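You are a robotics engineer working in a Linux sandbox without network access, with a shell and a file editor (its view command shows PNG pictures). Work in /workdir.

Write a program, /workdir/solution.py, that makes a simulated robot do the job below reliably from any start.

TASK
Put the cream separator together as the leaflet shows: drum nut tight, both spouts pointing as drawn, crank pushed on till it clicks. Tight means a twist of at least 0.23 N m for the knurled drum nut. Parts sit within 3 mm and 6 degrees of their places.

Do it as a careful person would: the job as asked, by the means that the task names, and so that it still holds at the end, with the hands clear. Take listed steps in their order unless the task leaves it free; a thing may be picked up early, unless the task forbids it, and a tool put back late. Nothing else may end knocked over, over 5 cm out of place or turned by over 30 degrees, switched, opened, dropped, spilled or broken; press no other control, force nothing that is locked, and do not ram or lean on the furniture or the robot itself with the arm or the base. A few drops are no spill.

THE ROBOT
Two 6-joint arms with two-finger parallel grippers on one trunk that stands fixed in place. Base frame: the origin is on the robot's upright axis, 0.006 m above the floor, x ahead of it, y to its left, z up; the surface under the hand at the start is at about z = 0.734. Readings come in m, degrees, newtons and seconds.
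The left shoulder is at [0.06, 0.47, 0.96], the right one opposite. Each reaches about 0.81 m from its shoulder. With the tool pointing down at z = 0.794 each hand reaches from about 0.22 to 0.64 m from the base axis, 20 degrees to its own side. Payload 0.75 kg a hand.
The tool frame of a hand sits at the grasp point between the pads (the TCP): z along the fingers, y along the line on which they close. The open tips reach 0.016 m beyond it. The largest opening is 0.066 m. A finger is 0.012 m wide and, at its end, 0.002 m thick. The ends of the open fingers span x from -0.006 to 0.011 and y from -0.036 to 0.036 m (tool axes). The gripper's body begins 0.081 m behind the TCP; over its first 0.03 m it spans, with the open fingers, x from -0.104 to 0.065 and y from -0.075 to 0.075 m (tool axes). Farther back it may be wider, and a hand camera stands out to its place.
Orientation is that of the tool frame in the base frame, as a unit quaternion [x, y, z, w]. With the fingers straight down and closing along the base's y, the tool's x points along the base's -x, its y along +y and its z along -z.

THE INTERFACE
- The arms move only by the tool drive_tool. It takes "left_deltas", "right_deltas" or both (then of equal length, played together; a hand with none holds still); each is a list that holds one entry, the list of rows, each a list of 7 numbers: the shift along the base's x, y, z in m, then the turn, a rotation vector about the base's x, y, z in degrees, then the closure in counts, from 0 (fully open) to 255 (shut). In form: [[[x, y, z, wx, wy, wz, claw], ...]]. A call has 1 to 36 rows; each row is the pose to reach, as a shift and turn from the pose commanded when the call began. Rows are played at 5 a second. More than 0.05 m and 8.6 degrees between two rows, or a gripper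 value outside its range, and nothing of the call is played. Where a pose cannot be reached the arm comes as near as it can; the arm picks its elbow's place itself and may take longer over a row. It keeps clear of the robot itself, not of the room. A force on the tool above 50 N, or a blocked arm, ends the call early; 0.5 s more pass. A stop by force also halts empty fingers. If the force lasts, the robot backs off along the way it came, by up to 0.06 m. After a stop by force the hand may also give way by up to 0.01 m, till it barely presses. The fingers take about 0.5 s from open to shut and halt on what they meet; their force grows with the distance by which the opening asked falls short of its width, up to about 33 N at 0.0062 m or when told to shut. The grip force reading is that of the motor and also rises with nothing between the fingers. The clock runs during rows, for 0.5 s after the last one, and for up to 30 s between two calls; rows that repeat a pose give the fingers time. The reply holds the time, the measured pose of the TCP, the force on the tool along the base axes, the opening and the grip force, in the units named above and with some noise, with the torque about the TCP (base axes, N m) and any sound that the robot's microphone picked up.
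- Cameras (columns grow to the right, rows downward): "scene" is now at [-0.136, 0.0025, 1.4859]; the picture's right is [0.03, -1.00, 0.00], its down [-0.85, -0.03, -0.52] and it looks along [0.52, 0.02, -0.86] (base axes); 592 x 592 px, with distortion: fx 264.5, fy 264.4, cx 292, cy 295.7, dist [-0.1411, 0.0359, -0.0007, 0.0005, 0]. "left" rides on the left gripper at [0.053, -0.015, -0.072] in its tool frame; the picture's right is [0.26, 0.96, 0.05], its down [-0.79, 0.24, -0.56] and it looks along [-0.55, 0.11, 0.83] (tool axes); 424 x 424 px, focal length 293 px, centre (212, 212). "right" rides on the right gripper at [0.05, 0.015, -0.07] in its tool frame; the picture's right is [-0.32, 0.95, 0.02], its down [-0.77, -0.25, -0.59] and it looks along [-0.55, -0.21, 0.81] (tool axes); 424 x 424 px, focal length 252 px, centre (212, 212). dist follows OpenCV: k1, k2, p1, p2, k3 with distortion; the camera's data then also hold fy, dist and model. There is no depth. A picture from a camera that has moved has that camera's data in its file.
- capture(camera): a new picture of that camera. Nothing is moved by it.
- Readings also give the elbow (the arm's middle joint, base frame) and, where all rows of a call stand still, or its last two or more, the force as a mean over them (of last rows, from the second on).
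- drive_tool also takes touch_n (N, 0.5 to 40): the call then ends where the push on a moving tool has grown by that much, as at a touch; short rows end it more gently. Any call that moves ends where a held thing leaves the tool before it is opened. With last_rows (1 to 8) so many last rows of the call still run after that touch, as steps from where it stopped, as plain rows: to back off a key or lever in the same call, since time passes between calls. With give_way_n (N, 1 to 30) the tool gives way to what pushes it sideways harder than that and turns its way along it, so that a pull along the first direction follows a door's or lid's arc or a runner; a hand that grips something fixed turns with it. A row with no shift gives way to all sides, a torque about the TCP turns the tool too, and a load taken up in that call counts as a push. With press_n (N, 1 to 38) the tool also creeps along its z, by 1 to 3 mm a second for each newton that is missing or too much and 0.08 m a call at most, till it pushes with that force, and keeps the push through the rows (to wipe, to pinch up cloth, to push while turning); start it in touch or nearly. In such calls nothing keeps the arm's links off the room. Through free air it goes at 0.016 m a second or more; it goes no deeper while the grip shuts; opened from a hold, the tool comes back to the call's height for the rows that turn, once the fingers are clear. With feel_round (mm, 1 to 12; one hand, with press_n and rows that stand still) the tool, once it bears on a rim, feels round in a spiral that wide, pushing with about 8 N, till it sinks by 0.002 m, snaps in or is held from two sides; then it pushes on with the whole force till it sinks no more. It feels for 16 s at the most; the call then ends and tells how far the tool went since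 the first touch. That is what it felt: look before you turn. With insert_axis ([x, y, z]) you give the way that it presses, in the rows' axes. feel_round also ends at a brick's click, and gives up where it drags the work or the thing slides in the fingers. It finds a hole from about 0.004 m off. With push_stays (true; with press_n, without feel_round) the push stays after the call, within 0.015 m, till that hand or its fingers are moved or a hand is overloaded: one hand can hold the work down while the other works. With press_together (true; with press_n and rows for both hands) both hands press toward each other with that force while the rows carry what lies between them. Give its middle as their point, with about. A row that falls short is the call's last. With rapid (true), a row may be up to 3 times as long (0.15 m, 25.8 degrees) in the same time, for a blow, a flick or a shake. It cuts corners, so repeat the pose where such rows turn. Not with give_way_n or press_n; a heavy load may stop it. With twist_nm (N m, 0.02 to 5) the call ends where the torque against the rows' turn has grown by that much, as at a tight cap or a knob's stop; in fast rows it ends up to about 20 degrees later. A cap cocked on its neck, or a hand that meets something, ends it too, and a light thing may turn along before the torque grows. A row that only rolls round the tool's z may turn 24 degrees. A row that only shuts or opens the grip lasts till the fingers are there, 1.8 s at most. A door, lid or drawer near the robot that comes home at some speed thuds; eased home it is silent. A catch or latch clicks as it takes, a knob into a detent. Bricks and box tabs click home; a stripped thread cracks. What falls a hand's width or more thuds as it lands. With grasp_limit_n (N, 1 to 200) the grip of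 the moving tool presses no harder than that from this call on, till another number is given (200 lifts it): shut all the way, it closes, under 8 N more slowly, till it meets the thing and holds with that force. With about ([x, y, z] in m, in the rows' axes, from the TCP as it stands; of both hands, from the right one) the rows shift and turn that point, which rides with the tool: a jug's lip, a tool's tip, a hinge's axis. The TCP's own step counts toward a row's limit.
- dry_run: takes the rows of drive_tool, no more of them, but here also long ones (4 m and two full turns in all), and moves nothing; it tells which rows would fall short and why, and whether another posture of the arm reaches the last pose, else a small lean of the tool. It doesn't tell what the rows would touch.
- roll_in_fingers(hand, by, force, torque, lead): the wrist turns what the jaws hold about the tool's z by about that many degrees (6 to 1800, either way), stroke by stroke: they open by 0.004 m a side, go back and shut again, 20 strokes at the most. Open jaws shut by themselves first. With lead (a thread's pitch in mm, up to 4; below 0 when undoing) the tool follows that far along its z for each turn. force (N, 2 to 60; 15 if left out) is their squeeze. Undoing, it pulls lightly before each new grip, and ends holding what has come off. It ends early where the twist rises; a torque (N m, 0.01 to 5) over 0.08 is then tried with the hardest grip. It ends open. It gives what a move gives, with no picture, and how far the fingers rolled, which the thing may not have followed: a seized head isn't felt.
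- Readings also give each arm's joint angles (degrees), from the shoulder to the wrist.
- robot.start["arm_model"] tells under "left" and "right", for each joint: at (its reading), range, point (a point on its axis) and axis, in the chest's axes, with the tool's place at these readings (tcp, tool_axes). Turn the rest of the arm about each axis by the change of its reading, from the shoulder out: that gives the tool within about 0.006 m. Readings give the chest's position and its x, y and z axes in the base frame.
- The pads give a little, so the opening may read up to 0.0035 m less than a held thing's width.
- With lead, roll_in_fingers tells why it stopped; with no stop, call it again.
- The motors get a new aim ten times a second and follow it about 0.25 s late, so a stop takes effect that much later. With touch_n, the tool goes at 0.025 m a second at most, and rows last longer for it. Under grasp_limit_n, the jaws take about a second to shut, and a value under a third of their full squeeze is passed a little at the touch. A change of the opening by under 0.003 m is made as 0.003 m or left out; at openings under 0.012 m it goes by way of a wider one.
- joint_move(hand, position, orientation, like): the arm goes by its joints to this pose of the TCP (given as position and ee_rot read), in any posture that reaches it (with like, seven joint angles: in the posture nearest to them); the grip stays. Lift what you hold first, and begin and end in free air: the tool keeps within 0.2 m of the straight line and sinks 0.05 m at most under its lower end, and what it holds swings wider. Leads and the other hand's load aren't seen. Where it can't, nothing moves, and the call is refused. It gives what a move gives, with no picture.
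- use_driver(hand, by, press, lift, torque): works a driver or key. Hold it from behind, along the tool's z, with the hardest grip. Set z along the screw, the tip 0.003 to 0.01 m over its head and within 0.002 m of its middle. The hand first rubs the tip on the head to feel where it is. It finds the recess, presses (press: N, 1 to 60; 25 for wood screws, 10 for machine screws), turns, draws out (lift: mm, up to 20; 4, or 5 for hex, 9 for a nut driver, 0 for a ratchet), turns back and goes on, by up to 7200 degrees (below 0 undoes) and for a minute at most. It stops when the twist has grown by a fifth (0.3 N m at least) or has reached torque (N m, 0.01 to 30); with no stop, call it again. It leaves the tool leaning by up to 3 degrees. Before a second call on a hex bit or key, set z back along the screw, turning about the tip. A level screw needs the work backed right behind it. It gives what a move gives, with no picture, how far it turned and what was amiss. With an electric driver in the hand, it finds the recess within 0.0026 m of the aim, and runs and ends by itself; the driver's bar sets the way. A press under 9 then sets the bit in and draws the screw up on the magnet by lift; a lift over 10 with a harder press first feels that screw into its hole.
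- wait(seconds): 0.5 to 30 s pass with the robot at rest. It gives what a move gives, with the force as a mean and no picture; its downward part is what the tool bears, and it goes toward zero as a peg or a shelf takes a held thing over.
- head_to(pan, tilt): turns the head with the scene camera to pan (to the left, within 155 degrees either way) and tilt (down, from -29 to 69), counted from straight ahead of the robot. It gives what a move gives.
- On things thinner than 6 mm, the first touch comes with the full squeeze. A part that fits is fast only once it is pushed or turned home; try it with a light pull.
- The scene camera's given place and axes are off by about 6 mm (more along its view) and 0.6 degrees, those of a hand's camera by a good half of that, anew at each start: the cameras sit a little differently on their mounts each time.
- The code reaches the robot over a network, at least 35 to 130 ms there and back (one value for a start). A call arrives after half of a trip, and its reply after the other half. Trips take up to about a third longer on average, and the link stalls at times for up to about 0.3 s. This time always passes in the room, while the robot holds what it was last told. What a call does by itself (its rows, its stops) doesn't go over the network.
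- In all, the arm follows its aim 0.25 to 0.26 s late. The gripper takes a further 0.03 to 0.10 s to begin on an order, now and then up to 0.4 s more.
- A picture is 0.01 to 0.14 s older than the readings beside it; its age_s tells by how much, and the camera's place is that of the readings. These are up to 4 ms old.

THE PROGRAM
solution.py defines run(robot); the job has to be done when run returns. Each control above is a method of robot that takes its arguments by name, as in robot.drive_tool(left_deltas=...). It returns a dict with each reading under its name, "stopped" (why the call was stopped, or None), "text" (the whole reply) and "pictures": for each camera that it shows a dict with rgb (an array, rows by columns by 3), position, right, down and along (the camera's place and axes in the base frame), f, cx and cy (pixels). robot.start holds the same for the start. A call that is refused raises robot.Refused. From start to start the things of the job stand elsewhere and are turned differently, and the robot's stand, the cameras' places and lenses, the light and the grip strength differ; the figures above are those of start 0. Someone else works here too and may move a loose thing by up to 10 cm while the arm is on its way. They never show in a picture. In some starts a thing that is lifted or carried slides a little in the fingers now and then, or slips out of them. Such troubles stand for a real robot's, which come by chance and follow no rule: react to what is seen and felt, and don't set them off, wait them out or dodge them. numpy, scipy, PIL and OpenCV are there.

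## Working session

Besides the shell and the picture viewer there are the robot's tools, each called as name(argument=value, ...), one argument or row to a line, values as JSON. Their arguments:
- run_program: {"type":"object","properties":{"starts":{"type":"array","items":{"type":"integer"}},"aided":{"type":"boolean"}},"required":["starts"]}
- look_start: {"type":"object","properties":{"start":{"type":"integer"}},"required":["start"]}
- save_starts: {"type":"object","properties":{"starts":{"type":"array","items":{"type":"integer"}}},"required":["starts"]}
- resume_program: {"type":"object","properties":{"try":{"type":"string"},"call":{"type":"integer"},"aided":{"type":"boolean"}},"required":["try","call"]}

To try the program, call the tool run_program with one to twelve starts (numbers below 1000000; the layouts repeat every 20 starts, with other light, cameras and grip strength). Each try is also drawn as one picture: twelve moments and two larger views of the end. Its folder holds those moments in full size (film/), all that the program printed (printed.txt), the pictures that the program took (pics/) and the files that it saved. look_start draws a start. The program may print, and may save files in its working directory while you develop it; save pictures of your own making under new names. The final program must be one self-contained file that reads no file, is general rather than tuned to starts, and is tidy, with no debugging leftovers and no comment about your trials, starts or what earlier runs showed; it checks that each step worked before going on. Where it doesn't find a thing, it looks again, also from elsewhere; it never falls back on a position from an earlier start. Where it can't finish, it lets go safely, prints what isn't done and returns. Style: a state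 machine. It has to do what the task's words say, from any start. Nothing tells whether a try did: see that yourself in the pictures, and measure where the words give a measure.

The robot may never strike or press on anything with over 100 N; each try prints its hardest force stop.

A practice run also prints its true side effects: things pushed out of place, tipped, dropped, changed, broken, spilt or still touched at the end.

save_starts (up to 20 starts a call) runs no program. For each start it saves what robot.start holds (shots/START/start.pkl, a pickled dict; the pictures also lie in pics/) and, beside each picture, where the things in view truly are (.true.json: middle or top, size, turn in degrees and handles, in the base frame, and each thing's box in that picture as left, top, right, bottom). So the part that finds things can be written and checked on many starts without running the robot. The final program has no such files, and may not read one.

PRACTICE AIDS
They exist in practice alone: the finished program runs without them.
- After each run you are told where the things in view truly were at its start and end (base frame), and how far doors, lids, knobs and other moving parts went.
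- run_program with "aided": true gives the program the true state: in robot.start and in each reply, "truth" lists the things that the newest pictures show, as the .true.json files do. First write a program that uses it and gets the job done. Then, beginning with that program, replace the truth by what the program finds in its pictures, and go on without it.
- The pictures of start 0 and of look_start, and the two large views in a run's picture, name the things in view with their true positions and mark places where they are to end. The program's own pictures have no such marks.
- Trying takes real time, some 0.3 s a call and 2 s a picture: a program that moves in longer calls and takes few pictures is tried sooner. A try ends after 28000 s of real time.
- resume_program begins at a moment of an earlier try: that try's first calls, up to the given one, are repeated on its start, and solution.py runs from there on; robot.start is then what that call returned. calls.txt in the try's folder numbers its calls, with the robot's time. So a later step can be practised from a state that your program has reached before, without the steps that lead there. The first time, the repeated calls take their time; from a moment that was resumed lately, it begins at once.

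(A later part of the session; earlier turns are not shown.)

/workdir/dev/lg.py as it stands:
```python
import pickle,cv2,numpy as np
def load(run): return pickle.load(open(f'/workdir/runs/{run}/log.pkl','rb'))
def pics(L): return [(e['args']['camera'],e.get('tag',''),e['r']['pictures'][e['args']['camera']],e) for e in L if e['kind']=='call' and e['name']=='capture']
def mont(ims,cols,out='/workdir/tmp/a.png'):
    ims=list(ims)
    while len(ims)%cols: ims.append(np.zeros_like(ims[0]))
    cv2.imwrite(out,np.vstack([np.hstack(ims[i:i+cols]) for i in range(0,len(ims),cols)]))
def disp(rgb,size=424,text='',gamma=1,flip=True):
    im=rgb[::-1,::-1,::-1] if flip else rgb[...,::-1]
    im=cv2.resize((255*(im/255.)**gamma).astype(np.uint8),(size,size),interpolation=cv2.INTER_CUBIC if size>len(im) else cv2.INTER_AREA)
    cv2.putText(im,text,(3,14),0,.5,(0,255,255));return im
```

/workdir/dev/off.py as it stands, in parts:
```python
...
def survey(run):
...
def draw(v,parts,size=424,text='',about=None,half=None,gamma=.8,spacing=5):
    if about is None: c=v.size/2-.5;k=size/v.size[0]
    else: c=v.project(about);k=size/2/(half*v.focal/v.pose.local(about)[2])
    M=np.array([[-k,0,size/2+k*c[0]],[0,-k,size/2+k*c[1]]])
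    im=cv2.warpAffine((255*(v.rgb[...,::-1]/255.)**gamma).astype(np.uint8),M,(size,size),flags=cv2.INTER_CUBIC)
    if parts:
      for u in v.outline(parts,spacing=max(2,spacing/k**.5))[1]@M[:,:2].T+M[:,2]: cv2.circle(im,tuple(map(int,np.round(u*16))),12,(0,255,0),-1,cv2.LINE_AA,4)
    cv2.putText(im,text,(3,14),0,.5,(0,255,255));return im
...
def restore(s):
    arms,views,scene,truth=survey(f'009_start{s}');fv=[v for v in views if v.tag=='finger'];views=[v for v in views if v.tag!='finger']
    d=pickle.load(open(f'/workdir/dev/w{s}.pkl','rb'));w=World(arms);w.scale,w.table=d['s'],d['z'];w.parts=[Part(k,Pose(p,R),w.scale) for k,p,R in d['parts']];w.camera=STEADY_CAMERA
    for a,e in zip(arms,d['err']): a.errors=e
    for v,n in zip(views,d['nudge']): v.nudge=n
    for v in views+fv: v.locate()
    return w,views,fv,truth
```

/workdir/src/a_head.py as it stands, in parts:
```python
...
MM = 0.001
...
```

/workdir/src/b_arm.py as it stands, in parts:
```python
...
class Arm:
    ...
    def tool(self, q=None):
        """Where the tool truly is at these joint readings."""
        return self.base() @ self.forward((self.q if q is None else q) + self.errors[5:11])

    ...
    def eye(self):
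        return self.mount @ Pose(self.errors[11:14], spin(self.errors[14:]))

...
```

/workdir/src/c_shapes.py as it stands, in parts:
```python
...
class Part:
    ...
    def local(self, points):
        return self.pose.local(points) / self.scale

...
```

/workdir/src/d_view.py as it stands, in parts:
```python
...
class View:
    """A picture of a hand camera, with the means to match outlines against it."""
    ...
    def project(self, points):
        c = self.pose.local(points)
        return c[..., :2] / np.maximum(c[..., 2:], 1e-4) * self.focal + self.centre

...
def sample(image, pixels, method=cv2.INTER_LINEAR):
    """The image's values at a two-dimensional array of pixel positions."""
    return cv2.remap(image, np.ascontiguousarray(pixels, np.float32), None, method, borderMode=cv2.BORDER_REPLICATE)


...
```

```bash
cd /workdir/dev; python - <<'E'
from lg import *
np.set_printoptions(linewidth=220,suppress=True,precision=1)
M=[e for e in load('011_start3') if e['kind']=='m']
for tag in dict.fromkeys(e['tag'] for e in M):
    E=[e for e in M if e['tag']==tag];d=np.array([e['pos']-e['cmd'] for e in E]);f=np.array([e['f'] for e in E]);r=np.array([e['rot'] for e in E])
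    print(tag,'dt',round(E[1]['t']-E[0]['t'],1))
    for k in range(3): print('  ','rtz'[k],d[:,k],' F',f[:,k])
    print('   pitch',r[:,1])
E
```

```text
updown dt 2.0
   r [3.1 3.6 3.  3.7 1.2 3.8 2.5 3.8 1.8 0.8]  F [30.4 30.2 30.2 30.6 29.  31.2 27.8 29.3 -9.9 -6.4]
   t [ 2.   1.3 -0.3  0.1  0.9  1.9  1.4  1.1  1.   1.1]  F [-0.   0.1  0.3  0.5 -0.4  0.7  0.3  0.3  0.5  0.3]
   z [-31.5 -31.  -31.2 -31.5 -29.3 -30.5 -29.  -30.7  26.7  27.9]  F [ 7.4  7.5  8.1  7.5  7.6  7.4  7.3  8.  -1.9 -1.5]
   pitch [3.1 3.1 3.2 3.2 3.  3.1 3.1 3.1 1.1 1.2]
step2 dt 1.2
   r [0.9 3.4 3.4 3.  3.7 2.9 2.5 2.9 2.7 2.4 2.7 2.6 2.7 2.6]  F [ 0.5 25.2 28.  29.3 29.2 29.8  8.1 29.3 30.8 30.5 20.  30.6 31.1 25.7]
   t [1.1 1.2 1.2 1.2 1.1 1.1 1.2 1.2 1.2 1.2 1.2 1.3 1.2 1.1]  F [ 0.4  0.9  0.3  0.6  0.6  0.5  0.3  0.1  0.   0.2 -0.2  0.2  0.4 -0.1]
   z [28.9  5.1  5.9  6.5  7.8  6.9  7.9  6.6  6.   6.6  8.7  7.4  7.   8.1]  F [ 3.1  6.7  8.7  9.4  9.2  9.3 -1.   9.1  9.5  9.6  5.3  9.   9.   7. ]
   pitch [1.2 3.2 3.2 3.2 3.2 3.2 3.2 3.2 3.2 3.2 3.2 3.2 3.2 3.2]
step.5 dt 1.2
   r [2.9 3.  3.  3.  2.9 2.9 2.8 2.8 2.6 2.6 2.4 2.3 2.3 2. ]  F [30.7 30.7 31.1 30.8 30.8 30.8 30.8 30.6 30.4 30.5 29.4 29.4 30.3 30. ]
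   t [1.2 1.3 1.3 1.3 1.2 1.2 1.3 1.3 1.3 1.3 1.1 1.2 1.2 1.3]  F [-0.1  0.4  0.4  0.2  0.4  0.1  0.6  0.4  0.1  0.4  0.1 -0.1  0.6  0.1]
   z [6.7 5.9 6.4 6.9 6.  6.5 6.1 6.6 5.8 6.3 5.4 5.  5.5 5.4]  F [8.9 8.6 8.8 9.  8.9 8.9 8.4 8.7 8.3 8.6 7.8 7.7 8.2 7.9]
   pitch [3.2 3.2 3.2 3.2 3.2 3.2 3.2 3.2 3.2 3.2 3.2 3.2 3.2 3.2]
side1 dt 1.2
   r [2.  2.1 2.1 2.2 2.2 2.2 2.2 2.2 2.1 1.9 1.9 2.2 2.1 1.9]  F [26.6 29.3 14.9  4.   1.5 19.8 21.3 20.8  9.1 -4.  -5.7 -7.3  1.3 23.7]
   t [ 0.4 -0.5 -1.3 -1.4 -1.6 -1.3 -2.3 -1.6 -0.6 -0.5 -1.5 -0.5 -0.3  0.7]  F [-0.1 -0.5 -0.7 -0.6 -0.7 -0.4 -0.5 -0.5 -0.4 -0.8 -1.3 -1.2 -0.6  0.3]
   z [5.5 5.5 5.5 5.7 5.6 5.7 5.7 5.1 5.2 6.5 6.5 8.1 8.5 8.7]  F [ 7.1  8.1  0.6 -3.7 -4.8  3.   3.8  3.5 -1.6 -7.5 -8.  -8.4 -3.9  5.5]
   pitch [3.2 3.1 3.2 3.1 3.1 3.1 3.1 3.1 3.1 3.1 3.1 3.  3.  3. ]
side-.4 dt 1.2
   r [1.8 1.8 1.8 1.8 1.8 1.8 1.8 2.  1.9 1.9 1.9 1.9 1.9 1.9]  F [24.3 28.8 28.2 18.5 12.9 12.2 12.4 20.6 20.2 13.5 13.3 13.1  3.5 16.4]
   t [1.  1.6 2.  2.4 2.3 2.6 3.  2.7 2.4 2.8 3.2 3.6 3.1 2.3]  F [0.4 1.1 0.8 0.7 0.8 0.9 0.9 1.4 1.5 1.2 0.9 0.9 0.7 1.1]
   z [8.5 5.9 5.9 5.9 5.9 5.9 5.9 5.6 6.4 6.4 6.4 6.4 6.4 6.3]  F [ 6.   7.6  7.   3.3  0.7  0.3  0.5  3.7  3.2 -0.1  0.1 -0.1 -3.8  1.6]
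   pitch [3.  3.1 3.1 3.1 3.1 3.1 3.1 3.2 3.1 3.1 3.1 3.1 3.1 3.1]
dither dt 5.0
   r [0.7 1.3 0.9 1.  0.7 0.3 0.9 0.8]  F [28.9 25.5 -2.5 -8.4 12.   3.2 10.7  2.9]
   t [1.3 1.  1.3 1.4 2.2 1.  1.8 0.9]  F [ 0.8  0.4 -0.7 -0.8  0.5  0.2  0.7 -1.5]
   z [ 6.7 10.5  6.5  8.7  8.3  9.  10.6  9.7]  F [ 8.2  7.  -6.4 -8.3  0.9 -2.7  0.3 -3. ]
   pitch [3.1 2.6 3.1 2.9 2.9 3.  2.7 2.8]
hold dt 3.5
   r [0.8 0.8 0.8 0.8]  F [2.8 2.8 2.9 2.8]
   t [0.9 0.9 0.9 0.9]  F [-0.5 -0.6 -0.6 -0.6]
   z [9.7 9.7 9.7 9.7]  F [-2.9 -2.9 -3.1 -3. ]
   pitch [2.8 2.8 2.8 2.8]
slowside dt 7.4
   r [0.7 0.6 0.6 0.8 0.8 0.8]  F [16.9 16.1 20.4 14.5 10.3  0.1]
   t [-1.   0.4  0.6  0.4  0.   0.8]  F [-0.8 -0.5 -0.6 -0.7 -0.5 -1. ]
   z [10.1 10.4 11.1 10.2 10.3 10.1]  F [ 4.2  3.1  5.5  2.7  0.6 -4.3]
   pitch [2.6 2.7 2.7 2.7 2.7 2.7]
```

```bash
cd /workdir/dev; python - <<'E'
from lg import *
L=load('011_start3')
for e in L:
    if e['kind']=='call' and e['n'] in(1,2,3,4,5,11,12,13,14,15,16,17):
        r=e['r'];print(e['n'],e['name'],r['time_s'],r['stopped'],r['left_position'],r['left_joint angles'],[l for l in r['text'].split('\n') if not l.startswith(('left_','right_','chest','head','time'))])
E
```

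```text
1 joint_move 2.4 None [0.2635, 0.5496, 1.1463] [-21.3, -23.4, 0.0, 96.6, -0.1, 108.0, 0.3] []
2 joint_move 4.5 None [0.2632, 0.55, 1.146] [-21.4, -23.5, 0.0, 96.7, -0.1, 107.9, 0.2] []
3 drive_tool 8.9 None [0.4311, -0.0215, 1.046] [53.0, 36.4, 0.0, 42.9, -0.2, 72.2, 0.0] ["left joints allow a turn about the tool's z of: [170.0, -170.0]"]
4 drive_tool 10.9 None [0.4355, -0.0273, 1.0285] [53.0, 39.7, 0.0, 40.0, -0.2, 73.4, 0.1] ["left joints allow a turn about the tool's z of: [170.0, -170.0]"]
5 drive_tool 12.9 None [0.4352, -0.0281, 1.029] [53.1, 39.9, 0.0, 39.5, -0.3, 73.7, 0.2] ["left joints allow a turn about the tool's z of: [170.0, -170.0]"]
11 drive_tool 24.9 None [0.4352, -0.0284, 1.0293] [52.9, 40.2, 0.0, 38.9, 0.2, 74.1, -0.3] ["left joints allow a turn about the tool's z of: [170.0, -170.0]"]
12 drive_tool 25.9 None [0.4339, -0.0268, 1.0867] [53.0, 47.3, 0.0, 14.5, 0.2, 89.3, -0.3] ['left hand out of reach, approached as far as the arm can: row 2 (row 2: the arm is stretched; short by 0.006 m and 0.0 degrees)', "left joints allow a turn about the tool's z of: [170.0, -170.0]"]
13 drive_tool 26.6 None [0.4334, -0.026, 1.0879] [53.0, 47.6, 0.0, 13.5, 0.2, 90.0, -0.3] ['left hand out of reach, approached as far as the arm can: row 1 (row 1: the arm is stretched; short by 0.017 m and 0.0 degrees)', "left joints allow a turn about the tool's z of: [170.0, -170.0]"]
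14 drive_tool 27.8 None [0.4334, -0.0261, 1.0869] [53.0, 47.4, 0.0, 14.2, 0.2, 89.7, -0.3] ["left joints allow a turn about the tool's z of: [170.0, -170.0]"]
15 drive_tool 29.0 None [0.435, -0.028, 1.0611] [53.0, 45.0, 0.0, 23.6, 0.2, 84.7, -0.3] ["left joints allow a turn about the tool's z of: [170.0, -170.0]"]
16 drive_tool 30.2 None [0.435, -0.028, 1.0599] [53.0, 44.4, 0.0, 24.9, 0.2, 83.9, -0.3] ["left joints allow a turn about the tool's z of: [170.0, -170.0]"]
17 drive_tool 31.4 None [0.4348, -0.0277, 1.0585] [53.0, 43.8, 0.0, 26.4, 0.2, 82.9, -0.3] ["left joints allow a turn about the tool's z of: [170.0, -170.0]"]
```

```bash
cd /workdir
cd dev; cat > t7.py <<'E'
from off import *
w,_,_,_=restore(0);Lf,Rt=w.arms
P=pics(load('010_start0'));ims=[]
for i,pl,off,ext in((9,0,.04,0),(10,0,.005,0),(7,1,-.01,0),(12,1,-.01,0),(2,0,0,1),(0,1,0,1)):
    s,t,p,e=P[i];Rt.q=e['q']['right'];v=View(Rt,p);T=Lf.tool(e['q']['left']);eye=T.local(v.pose.p)
    k=[4,2.2][ext];a,z=np.meshgrid((np.arange(600)-300)/k,(np.arange(600)-600)/k+25)
    W=np.dstack([a,a*0+off*1e3*np.sign(eye[1]),z] if pl==0 else [a*0+off*1e3,a,z])*MM
    im=(255*(sample(v.rgb,v.project(T(W)),cv2.INTER_CUBIC)[...,::-1]/255.)**.55).astype(np.uint8).copy()
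    st=[10,20][ext]
    for g in range(-240,140,st):
        x=int(300+g*k);y=int(600+(g-25)*k);cv2.putText(im,str(g),(x-12,12),0,.35,(0,255,255));cv2.putText(im,str(g),(0,y+3),0,.35,(0,255,255))
        for h in range(-240,30,st): cv2.circle(im,(x,int(600+(h-25)*k)),1,(0,0,255) if g==0 or h==0 else (0,255,0),-1)
    print(i,eye*1e3);ims.append(im)
mont(ims,3)
E
python t7.py
```

```text
9 [  24.86 -195.54   16.53]
10 [  26.28 -195.05   16.42]
7 [-195.58  -25.02   16.78]
12 [-194.61  -27.18   17.56]
2 [  42.23 -291.85 -109.28]
0 [ 292.02   38.33 -109.34]
```

View /workdir/tmp/a.png

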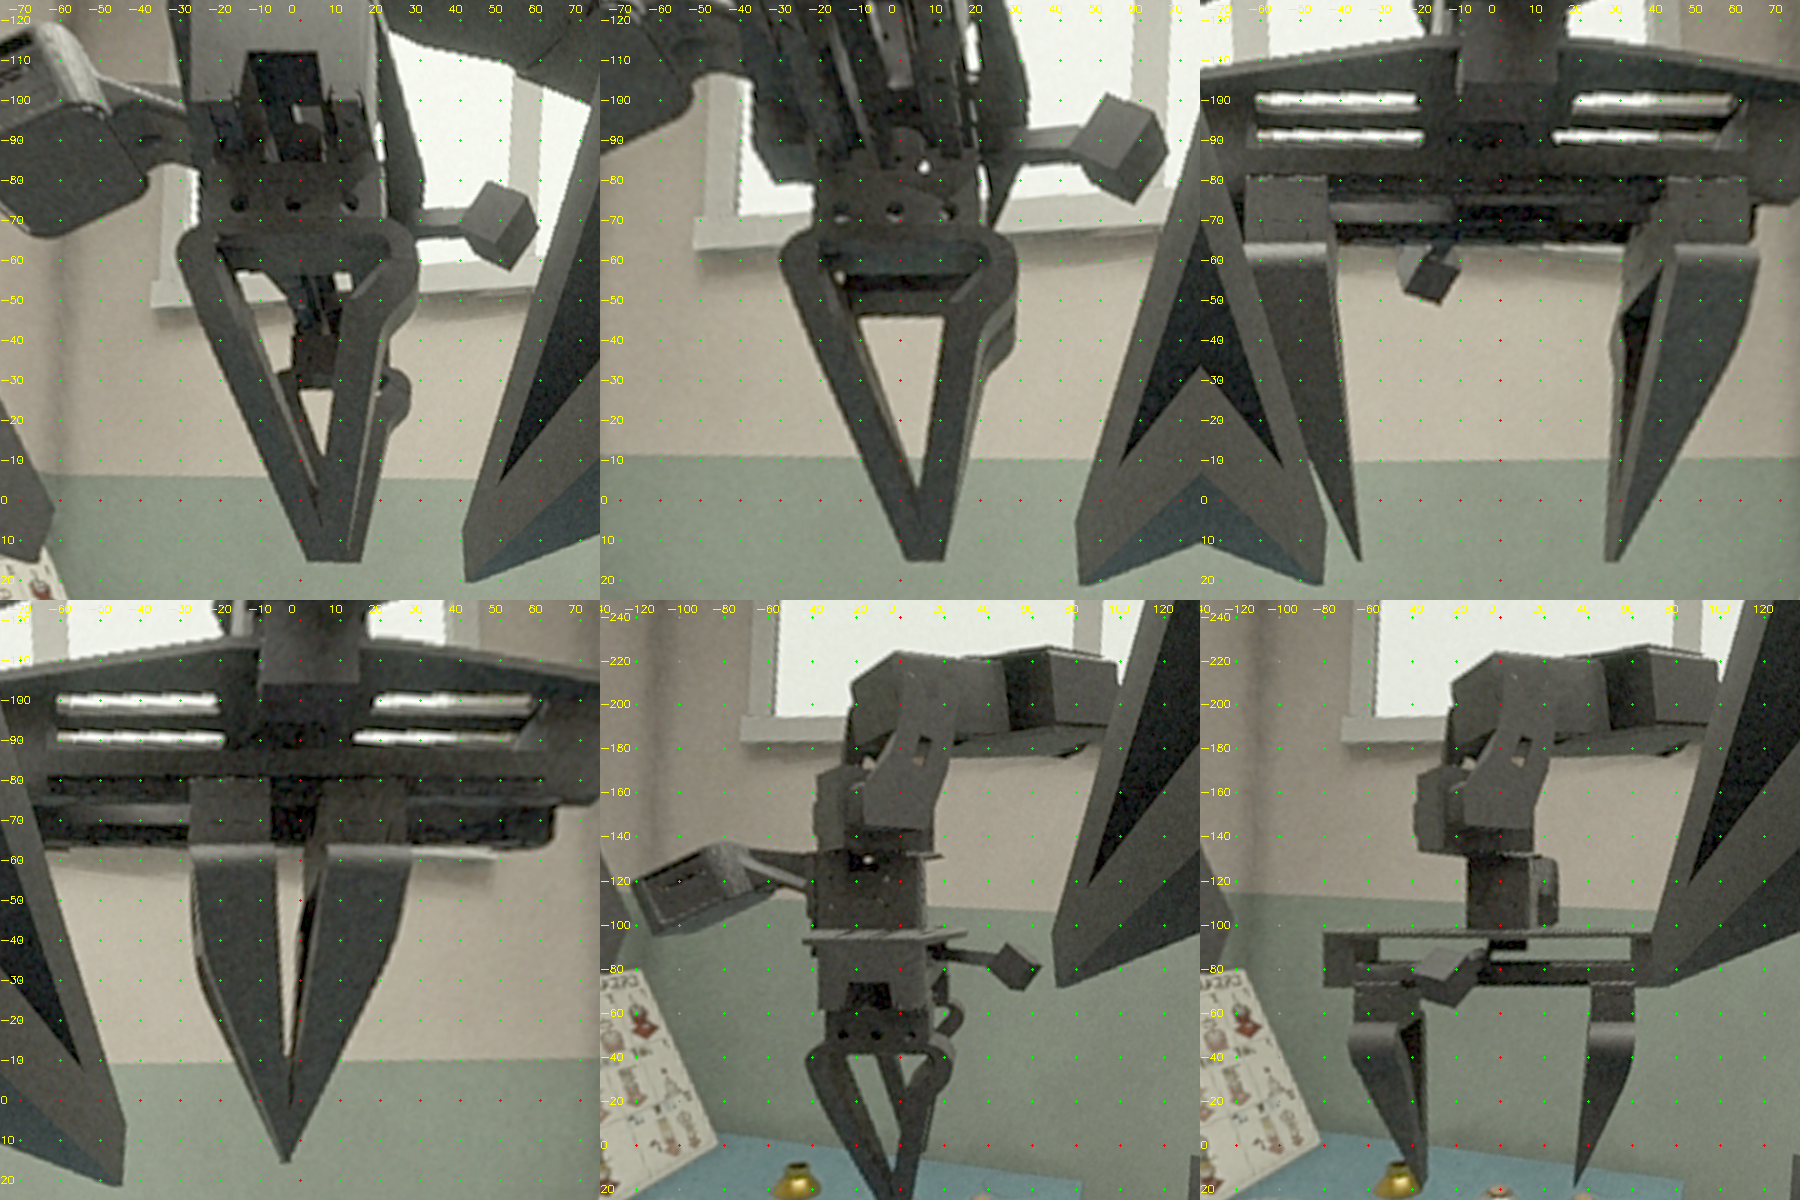

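```bash
cd /workdir && ls -la . src dev runs
```

```text
.:
total 68
drwxr-xr-x 10 agent agent 4096 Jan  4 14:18 .
drwxr-xr-x 22 root  root  4096 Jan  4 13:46 ..
-rw-r--r--  1 agent agent  798 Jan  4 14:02 crop.py
drwxr-xr-x  2 agent agent 4096 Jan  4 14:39 dev
-rw-r--r--  1 agent agent  684 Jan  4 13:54 mo.py
drwxr-xr-x  2 agent agent 4096 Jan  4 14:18 old
drwxr-xr-x  2 agent agent 4096 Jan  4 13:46 pics
drwxr-xr-x 21 agent agent 4096 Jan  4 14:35 runs
drwxr-xr-x 22 agent agent 4096 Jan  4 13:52 shots
-rw-r--r--  1 agent agent  695 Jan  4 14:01 show.py
-rw-r--r--  1 agent agent 9448 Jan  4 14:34 solution.py
drwxr-xr-x  2 agent agent 4096 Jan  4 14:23 src
drwxr-xr-x  3 agent agent 4096 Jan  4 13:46 start0
drwxr-xr-x  2 agent agent 4096 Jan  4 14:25 tmp

dev:
total 464
drwxr-xr-x  2 agent agent  4096 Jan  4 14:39 .
drwxr-xr-x 10 agent agent  4096 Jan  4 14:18 ..
-rw-r--r--  1 agent agent 11624 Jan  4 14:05 ba.py
-rw-r--r--  1 agent agent 16918 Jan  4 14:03 cams1.pkl
-rw-r--r--  1 agent agent  1202 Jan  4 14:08 e1.py
-rw-r--r--  1 agent agent  1553 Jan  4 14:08 e2.py
-rw-r--r--  1 agent agent 83420 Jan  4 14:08 err0.pkl
-rw-r--r--  1 agent agent  1413 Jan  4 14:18 fake.py
-rw-r--r--  1 agent agent   552 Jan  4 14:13 fr.py
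-rw-r--r--  1 agent agent   765 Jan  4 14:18 harness.py
-rw-r--r--  1 agent agent  1660 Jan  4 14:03 init0.py
-rw-r--r--  1 agent agent  1523 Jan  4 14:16 lay.py
-rw-r--r--  1 agent agent   779 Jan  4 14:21 lg.py
-rw-r--r--  1 agent agent  3226 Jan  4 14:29 off.py
-rw-r--r--  1 agent agent   692 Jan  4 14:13 plot.py
-rw-r--r--  1 agent agent   617 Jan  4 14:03 s1.py
-rw-r--r--  1 agent agent  1896 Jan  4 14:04 s2.py
-rw-r--r--  1 agent agent  1563 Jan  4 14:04 s3.py
-rw-r--r--  1 agent agent  2890 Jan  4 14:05 s4.py
-rw-r--r--  1 agent agent  1329 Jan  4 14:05 s5.py
-rw-r--r--  1 agent agent   932 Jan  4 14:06 s6.py
-rw-r--r--  1 agent agent  1214 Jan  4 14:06 s7.py
-rw-r--r--  1 agent agent 42654 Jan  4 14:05 state.pkl
-rw-r--r--  1 agent agent 49594 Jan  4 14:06 state2.pkl
-rw-r--r--  1 agent agent 51219 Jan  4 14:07 state3.pkl
-rw-r--r--  1 agent agent  1367 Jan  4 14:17 t1.py
-rw-r--r--  1 agent agent   486 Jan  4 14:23 t2.py
-rw-r--r--  1 agent agent  1252 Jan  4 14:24 t3.py
-rw-r--r--  1 agent agent  1621 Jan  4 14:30 t4.py
-rw-r--r--  1 agent agent   267 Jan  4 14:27 t5.py
-rw-r--r--  1 agent agent  1278 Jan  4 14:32 t6.py
-rw-r--r--  1 agent agent   917 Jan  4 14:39 t7.py
-rw-r--r--  1 agent agent   752 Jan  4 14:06 v.py
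-rw-r--r--  1 agent agent  6074 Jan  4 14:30 w0.pkl
-rw-r--r--  1 agent agent  6074 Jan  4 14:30 w1.pkl
-rw-r--r--  1 agent agent  6074 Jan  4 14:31 w2.pkl
-rw-r--r--  1 agent agent  6074 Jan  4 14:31 w3.pkl
-rw-r--r--  1 agent agent  6074 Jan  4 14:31 w4.pkl
-rw-r--r--  1 agent agent  6074 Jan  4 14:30 w5.pkl
-rw-r--r--  1 agent agent  6074 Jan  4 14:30 w6.pkl
-rw-r--r--  1 agent agent  6074 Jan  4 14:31 w7.pkl
-rw-r--r--  1 agent agent  6074 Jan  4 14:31 w8.pkl
-rw-r--r--  1 agent agent  6074 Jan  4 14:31 w9.pkl
-rw-r--r--  1 agent agent   844 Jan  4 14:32 x_grip.py
-rw-r--r--  1 agent agent  1332 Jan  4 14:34 x_rep.py
-rw-r--r--  1 agent agent  2748 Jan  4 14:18 x_survey.py

runs:
total 84
drwxr-xr-x 21 agent agent 4096 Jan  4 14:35 .
drwxr-xr-x 10 agent agent 4096 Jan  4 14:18 ..
drwxr-xr-x  3 agent agent 4096 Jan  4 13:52 002_start1
drwxr-xr-x  4 agent agent 4096 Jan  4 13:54 003_start0
drwxr-xr-x  4 agent agent 4096 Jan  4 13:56 004_start0
drwxr-xr-x  4 agent agent 4096 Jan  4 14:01 005_start0
drwxr-xr-x  4 agent agent 4096 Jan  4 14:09 006_start0
drwxr-xr-x  4 agent agent 4096 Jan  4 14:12 007_start0
drwxr-xr-x  4 agent agent 4096 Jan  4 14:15 008_start0
drwxr-xr-x  4 agent agent 4096 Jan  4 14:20 009_start0
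drwxr-xr-x  4 agent agent 4096 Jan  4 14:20 009_start1
drwxr-xr-x  4 agent agent 4096 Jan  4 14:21 009_start2
drwxr-xr-x  4 agent agent 4096 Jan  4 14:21 009_start3
drwxr-xr-x  4 agent agent 4096 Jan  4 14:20 009_start4
drwxr-xr-x  4 agent agent 4096 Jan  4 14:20 009_start5
drwxr-xr-x  4 agent agent 4096 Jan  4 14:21 009_start6
drwxr-xr-x  4 agent agent 4096 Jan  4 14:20 009_start7
drwxr-xr-x  4 agent agent 4096 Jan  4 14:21 009_start8
drwxr-xr-x  4 agent agent 4096 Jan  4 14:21 009_start9
drwxr-xr-x  4 agent agent 4096 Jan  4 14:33 010_start0
drwxr-xr-x  4 agent agent 4096 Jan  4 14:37 011_start3

src:
total 56
drwxr-xr-x  2 agent agent  4096 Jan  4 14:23 .
drwxr-xr-x 10 agent agent  4096 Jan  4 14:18 ..
-rw-r--r--  1 agent agent  2117 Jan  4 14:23 a_head.py
-rw-r--r--  1 agent agent  5234 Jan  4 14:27 b_arm.py
-rw-r--r--  1 agent agent 10430 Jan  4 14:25 c_shapes.py
-rw-r--r--  1 agent agent  6558 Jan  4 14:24 d_view.py
-rw-r--r--  1 agent agent 13527 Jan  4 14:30 e_world.py
```

```bash
cd /workdir && cat src/a_head.py src/b_arm.py
```

```text
"""Puts a cream separator together with two arms, guided by the hand cameras."""
import cv2
import numpy as np
from scipy.spatial import ConvexHull
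from scipy.spatial.transform import Rotation

MM = 0.001
X, Y, Z = np.eye(3)


# ---------------------------------------------------------------- geometry

def unit(v):
    v = np.asarray(v, float)
    return v / (np.linalg.norm(v, axis=-1, keepdims=True) + 1e-12)


def spin(vector):
    """Rotation matrix of a rotation vector in radians."""
    return cv2.Rodrigues(np.asarray(vector, float))[0]


def turn(axis, degrees):
    return spin(unit(axis) * np.radians(degrees))


def rotvec(matrix):
    return Rotation.from_matrix(matrix).as_rotvec()


def between(a, b):
    """The smallest rotation that takes direction a to direction b."""
    a, b = unit(a), unit(b)
    axis = np.cross(a, b)
    return spin(unit(axis) * np.arctan2(np.linalg.norm(axis), a @ b))


def angle(a, b):
    return float(np.degrees(np.arccos(np.clip(unit(a) @ unit(b), -1, 1))))


def heading(v):
    return float(np.degrees(np.arctan2(v[1], v[0])))


def wrap(degrees):
    return (degrees + 180.0) % 360.0 - 180.0


class Pose:
    """A rigid transform."""

    def __init__(self, p=(0, 0, 0), R=None):
        self.p = np.array(p, float)
        self.R = np.eye(3) if R is None else np.array(R, float)

    def __matmul__(self, other):
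        return Pose(self.p + self.R @ other.p, self.R @ other.R)

    def __call__(self, points):
        return np.asarray(points, float) @ self.R.T + self.p

    def local(self, points):
        return (np.asarray(points, float) - self.p) @ self.R

    def inv(self):
        return Pose(-self.R.T @ self.p, self.R.T)

    def shifted(self, by):
        return Pose(self.p + by, self.R)

    def turned(self, R, about=None):
        about = self.p if about is None else about
        return Pose(about + R @ (self.p - about), R @ self.R)

    def towards(self, other, share):
        return Pose(self.p + share * (other.p - self.p), spin(share * rotvec(other.R @ self.R.T)) @ self.R)

    @property
    def axis(self):
        return self.R[:, 2]


# ---------------------------------------------------------------- arms

class Arm:
    """One arm: kinematics, its calibration, and moves that allow for sag and joint friction."""

    # Likely size of the errors: shift and tilt of the base, joint offsets, shift and turn of the camera.
    DOUBT = np.r_[[3 * MM] * 3, np.radians([0.2, 0.2, 0.9, 0.5, 0.5, 2, 2, 2]),
                  2.5 * MM, 2.5 * MM, 4 * MM, np.radians([0.3] * 3)]

    def __init__(self, robot, side):
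        self.robot, self.side = robot, side
        self.sign = 1 if side == "left" else -1
        model = robot.start["arm_model"][side]
        chest = np.array(robot.start["chest position"])
        points = np.array([model["point"][1], model["point"][3], model["point"][5], model["tcp"]]) + chest
        self.shoulder = points[0]
        self.links = np.linalg.norm(np.diff(points, axis=0), axis=1)
        tool = Pose(points[3], Rotation.from_matrix(np.transpose(model["tool_axes"])).as_matrix())
        self.mount = tool.inv() @ camera_pose(robot.start["pictures"][side])
        self.errors = np.zeros(17)
        self.grip = 0
        self.q = np.zeros(6)
        self.read(robot.start)
        self.aim = self.q.copy()

    def frames(self, q):
        """The frame after each joint, and last the tool's."""
        frame, out = Pose(self.shoulder), []
        for axis, value, length in zip((Z, Y, Y, X, Y, X), q, (0, 0, self.links[0], self.links[1], 0, 0)):
            frame = frame @ Pose(X * length, spin(axis * value))
            out.append(frame)
        return out + [frame @ Pose(X * self.links[2], turn(Y, 90))]

    def forward(self, q):
        return self.frames(q)[-1]

    def inverse(self, pose, near=np.zeros(6)):
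        upper, fore, hand = self.links
        d = pose.p - hand * pose.axis - self.shoulder
        bend = np.arccos(np.clip((d @ d - upper ** 2 - fore ** 2) / (2 * upper * fore), -1, 1))
        lift = np.arctan2(d[2], np.hypot(d[0], d[1])) + np.arctan2(fore * np.sin(bend), upper + fore * np.cos(bend))
        waist = np.arctan2(d[1], d[0])
        m = (spin(Z * waist) @ spin(Y * (bend - lift))).T @ pose.R @ turn(Y, -90)
        roll = near[3] + (np.arctan2(m[1, 0], -m[2, 0]) - near[3] + np.pi / 2) % np.pi - np.pi / 2
        m = spin(-X * roll) @ m
        twist = near[5] + (np.arctan2(-m[1, 2], m[1, 1]) - near[5] + np.pi) % (2 * np.pi) - np.pi
        return np.array([waist, -lift, bend, roll, np.arctan2(-m[2, 0], m[0, 0]), twist])

    def base(self):
        return Pose().turned(spin([*self.errors[3:5], 0]), self.shoulder).shifted(self.errors[:3])

    def tool(self, q=None):
        """Where the tool truly is at these joint readings."""
        return self.base() @ self.forward((self.q if q is None else q) + self.errors[5:11])

    def joints(self, pose, near=np.zeros(6)):
        """The joint readings at which the tool truly has this pose."""
        return self.inverse(self.base().inv() @ pose, near) - self.errors[5:11]

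    def eye(self):
        return self.mount @ Pose(self.errors[11:14], spin(self.errors[14:]))

    def eye_jacobian(self, q):
        """How the camera shifts and turns with each of the errors."""
        frames = self.frames(q + self.errors[5:11])
        lens = frames[-1] @ self.eye()
        axes = np.array([X, Y] + [frame.R @ axis for frame, axis in zip(frames, (Z, Y, Y, X, Y, X))])
        pivots = np.array([self.shoulder] * 2 + [frame.p for frame in frames[:6]])
        jacobian = np.zeros((6, 17))
        jacobian[:3, :3], jacobian[:3, 11:14], jacobian[3:, 14:] = np.eye(3), lens.R, lens.R
        jacobian[:, 3:11] = np.hstack([np.cross(axes, lens.p - pivots), axes]).T
        return jacobian

    def read(self, reply):
        self.reading = Pose(reply[self.side + "_position"], Rotation.from_quat(reply[self.side + "_ee_rot"]).as_matrix())
        self.q = self.inverse(self.reading, self.q)
        self.opening = reply[self.side + "_opening"]

    def attitude(self, at, lean, swing=0.0, roll=0.0):
        return turn(Z, heading(np.subtract(at, self.shoulder)) + swing) @ turn(Y, 180 - lean) @ turn(Z, roll)

    def sync(self, pose):
        self.read(self.robot.joint_move(hand=self.side, position=pose.p.tolist(), orientation=Rotation.from_matrix(pose.R).as_quat().tolist()))
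        self.aim = self.inverse(pose)

    def go(self, q, hold=1):
        a, b = self.forward(self.aim), self.forward(q)
        n = int(max(np.linalg.norm(a.p - b.p) / 0.035, np.degrees(np.linalg.norm(rotvec(a.R.T @ b.R))) / 6, np.degrees(abs(q - self.aim).max()) / 6)) + 1
        path = [self.aim + (q - self.aim) * min(k / n, 1) for k in range(1, n + 1 + hold)]
        for i in range(0, len(path), 36):
            a = self.forward(self.aim)
            rows = [[*(b.p - a.p).tolist(), *np.degrees(rotvec(b.R @ a.R.T)).tolist(), self.grip] for b in map(self.forward, path[i:i + 36])]
            self.read(self.robot.drive_tool(**{self.side + "_deltas": [rows]}))
            self.aim = path[i:i + 36][-1]
        note(kind="go", side=self.side, aim=self.aim, q=self.q)


def camera_pose(picture):
    axes = np.transpose([picture["right"], picture["down"], picture["along"]])
    return Pose(picture["position"], Rotation.from_matrix(axes).as_matrix())
```

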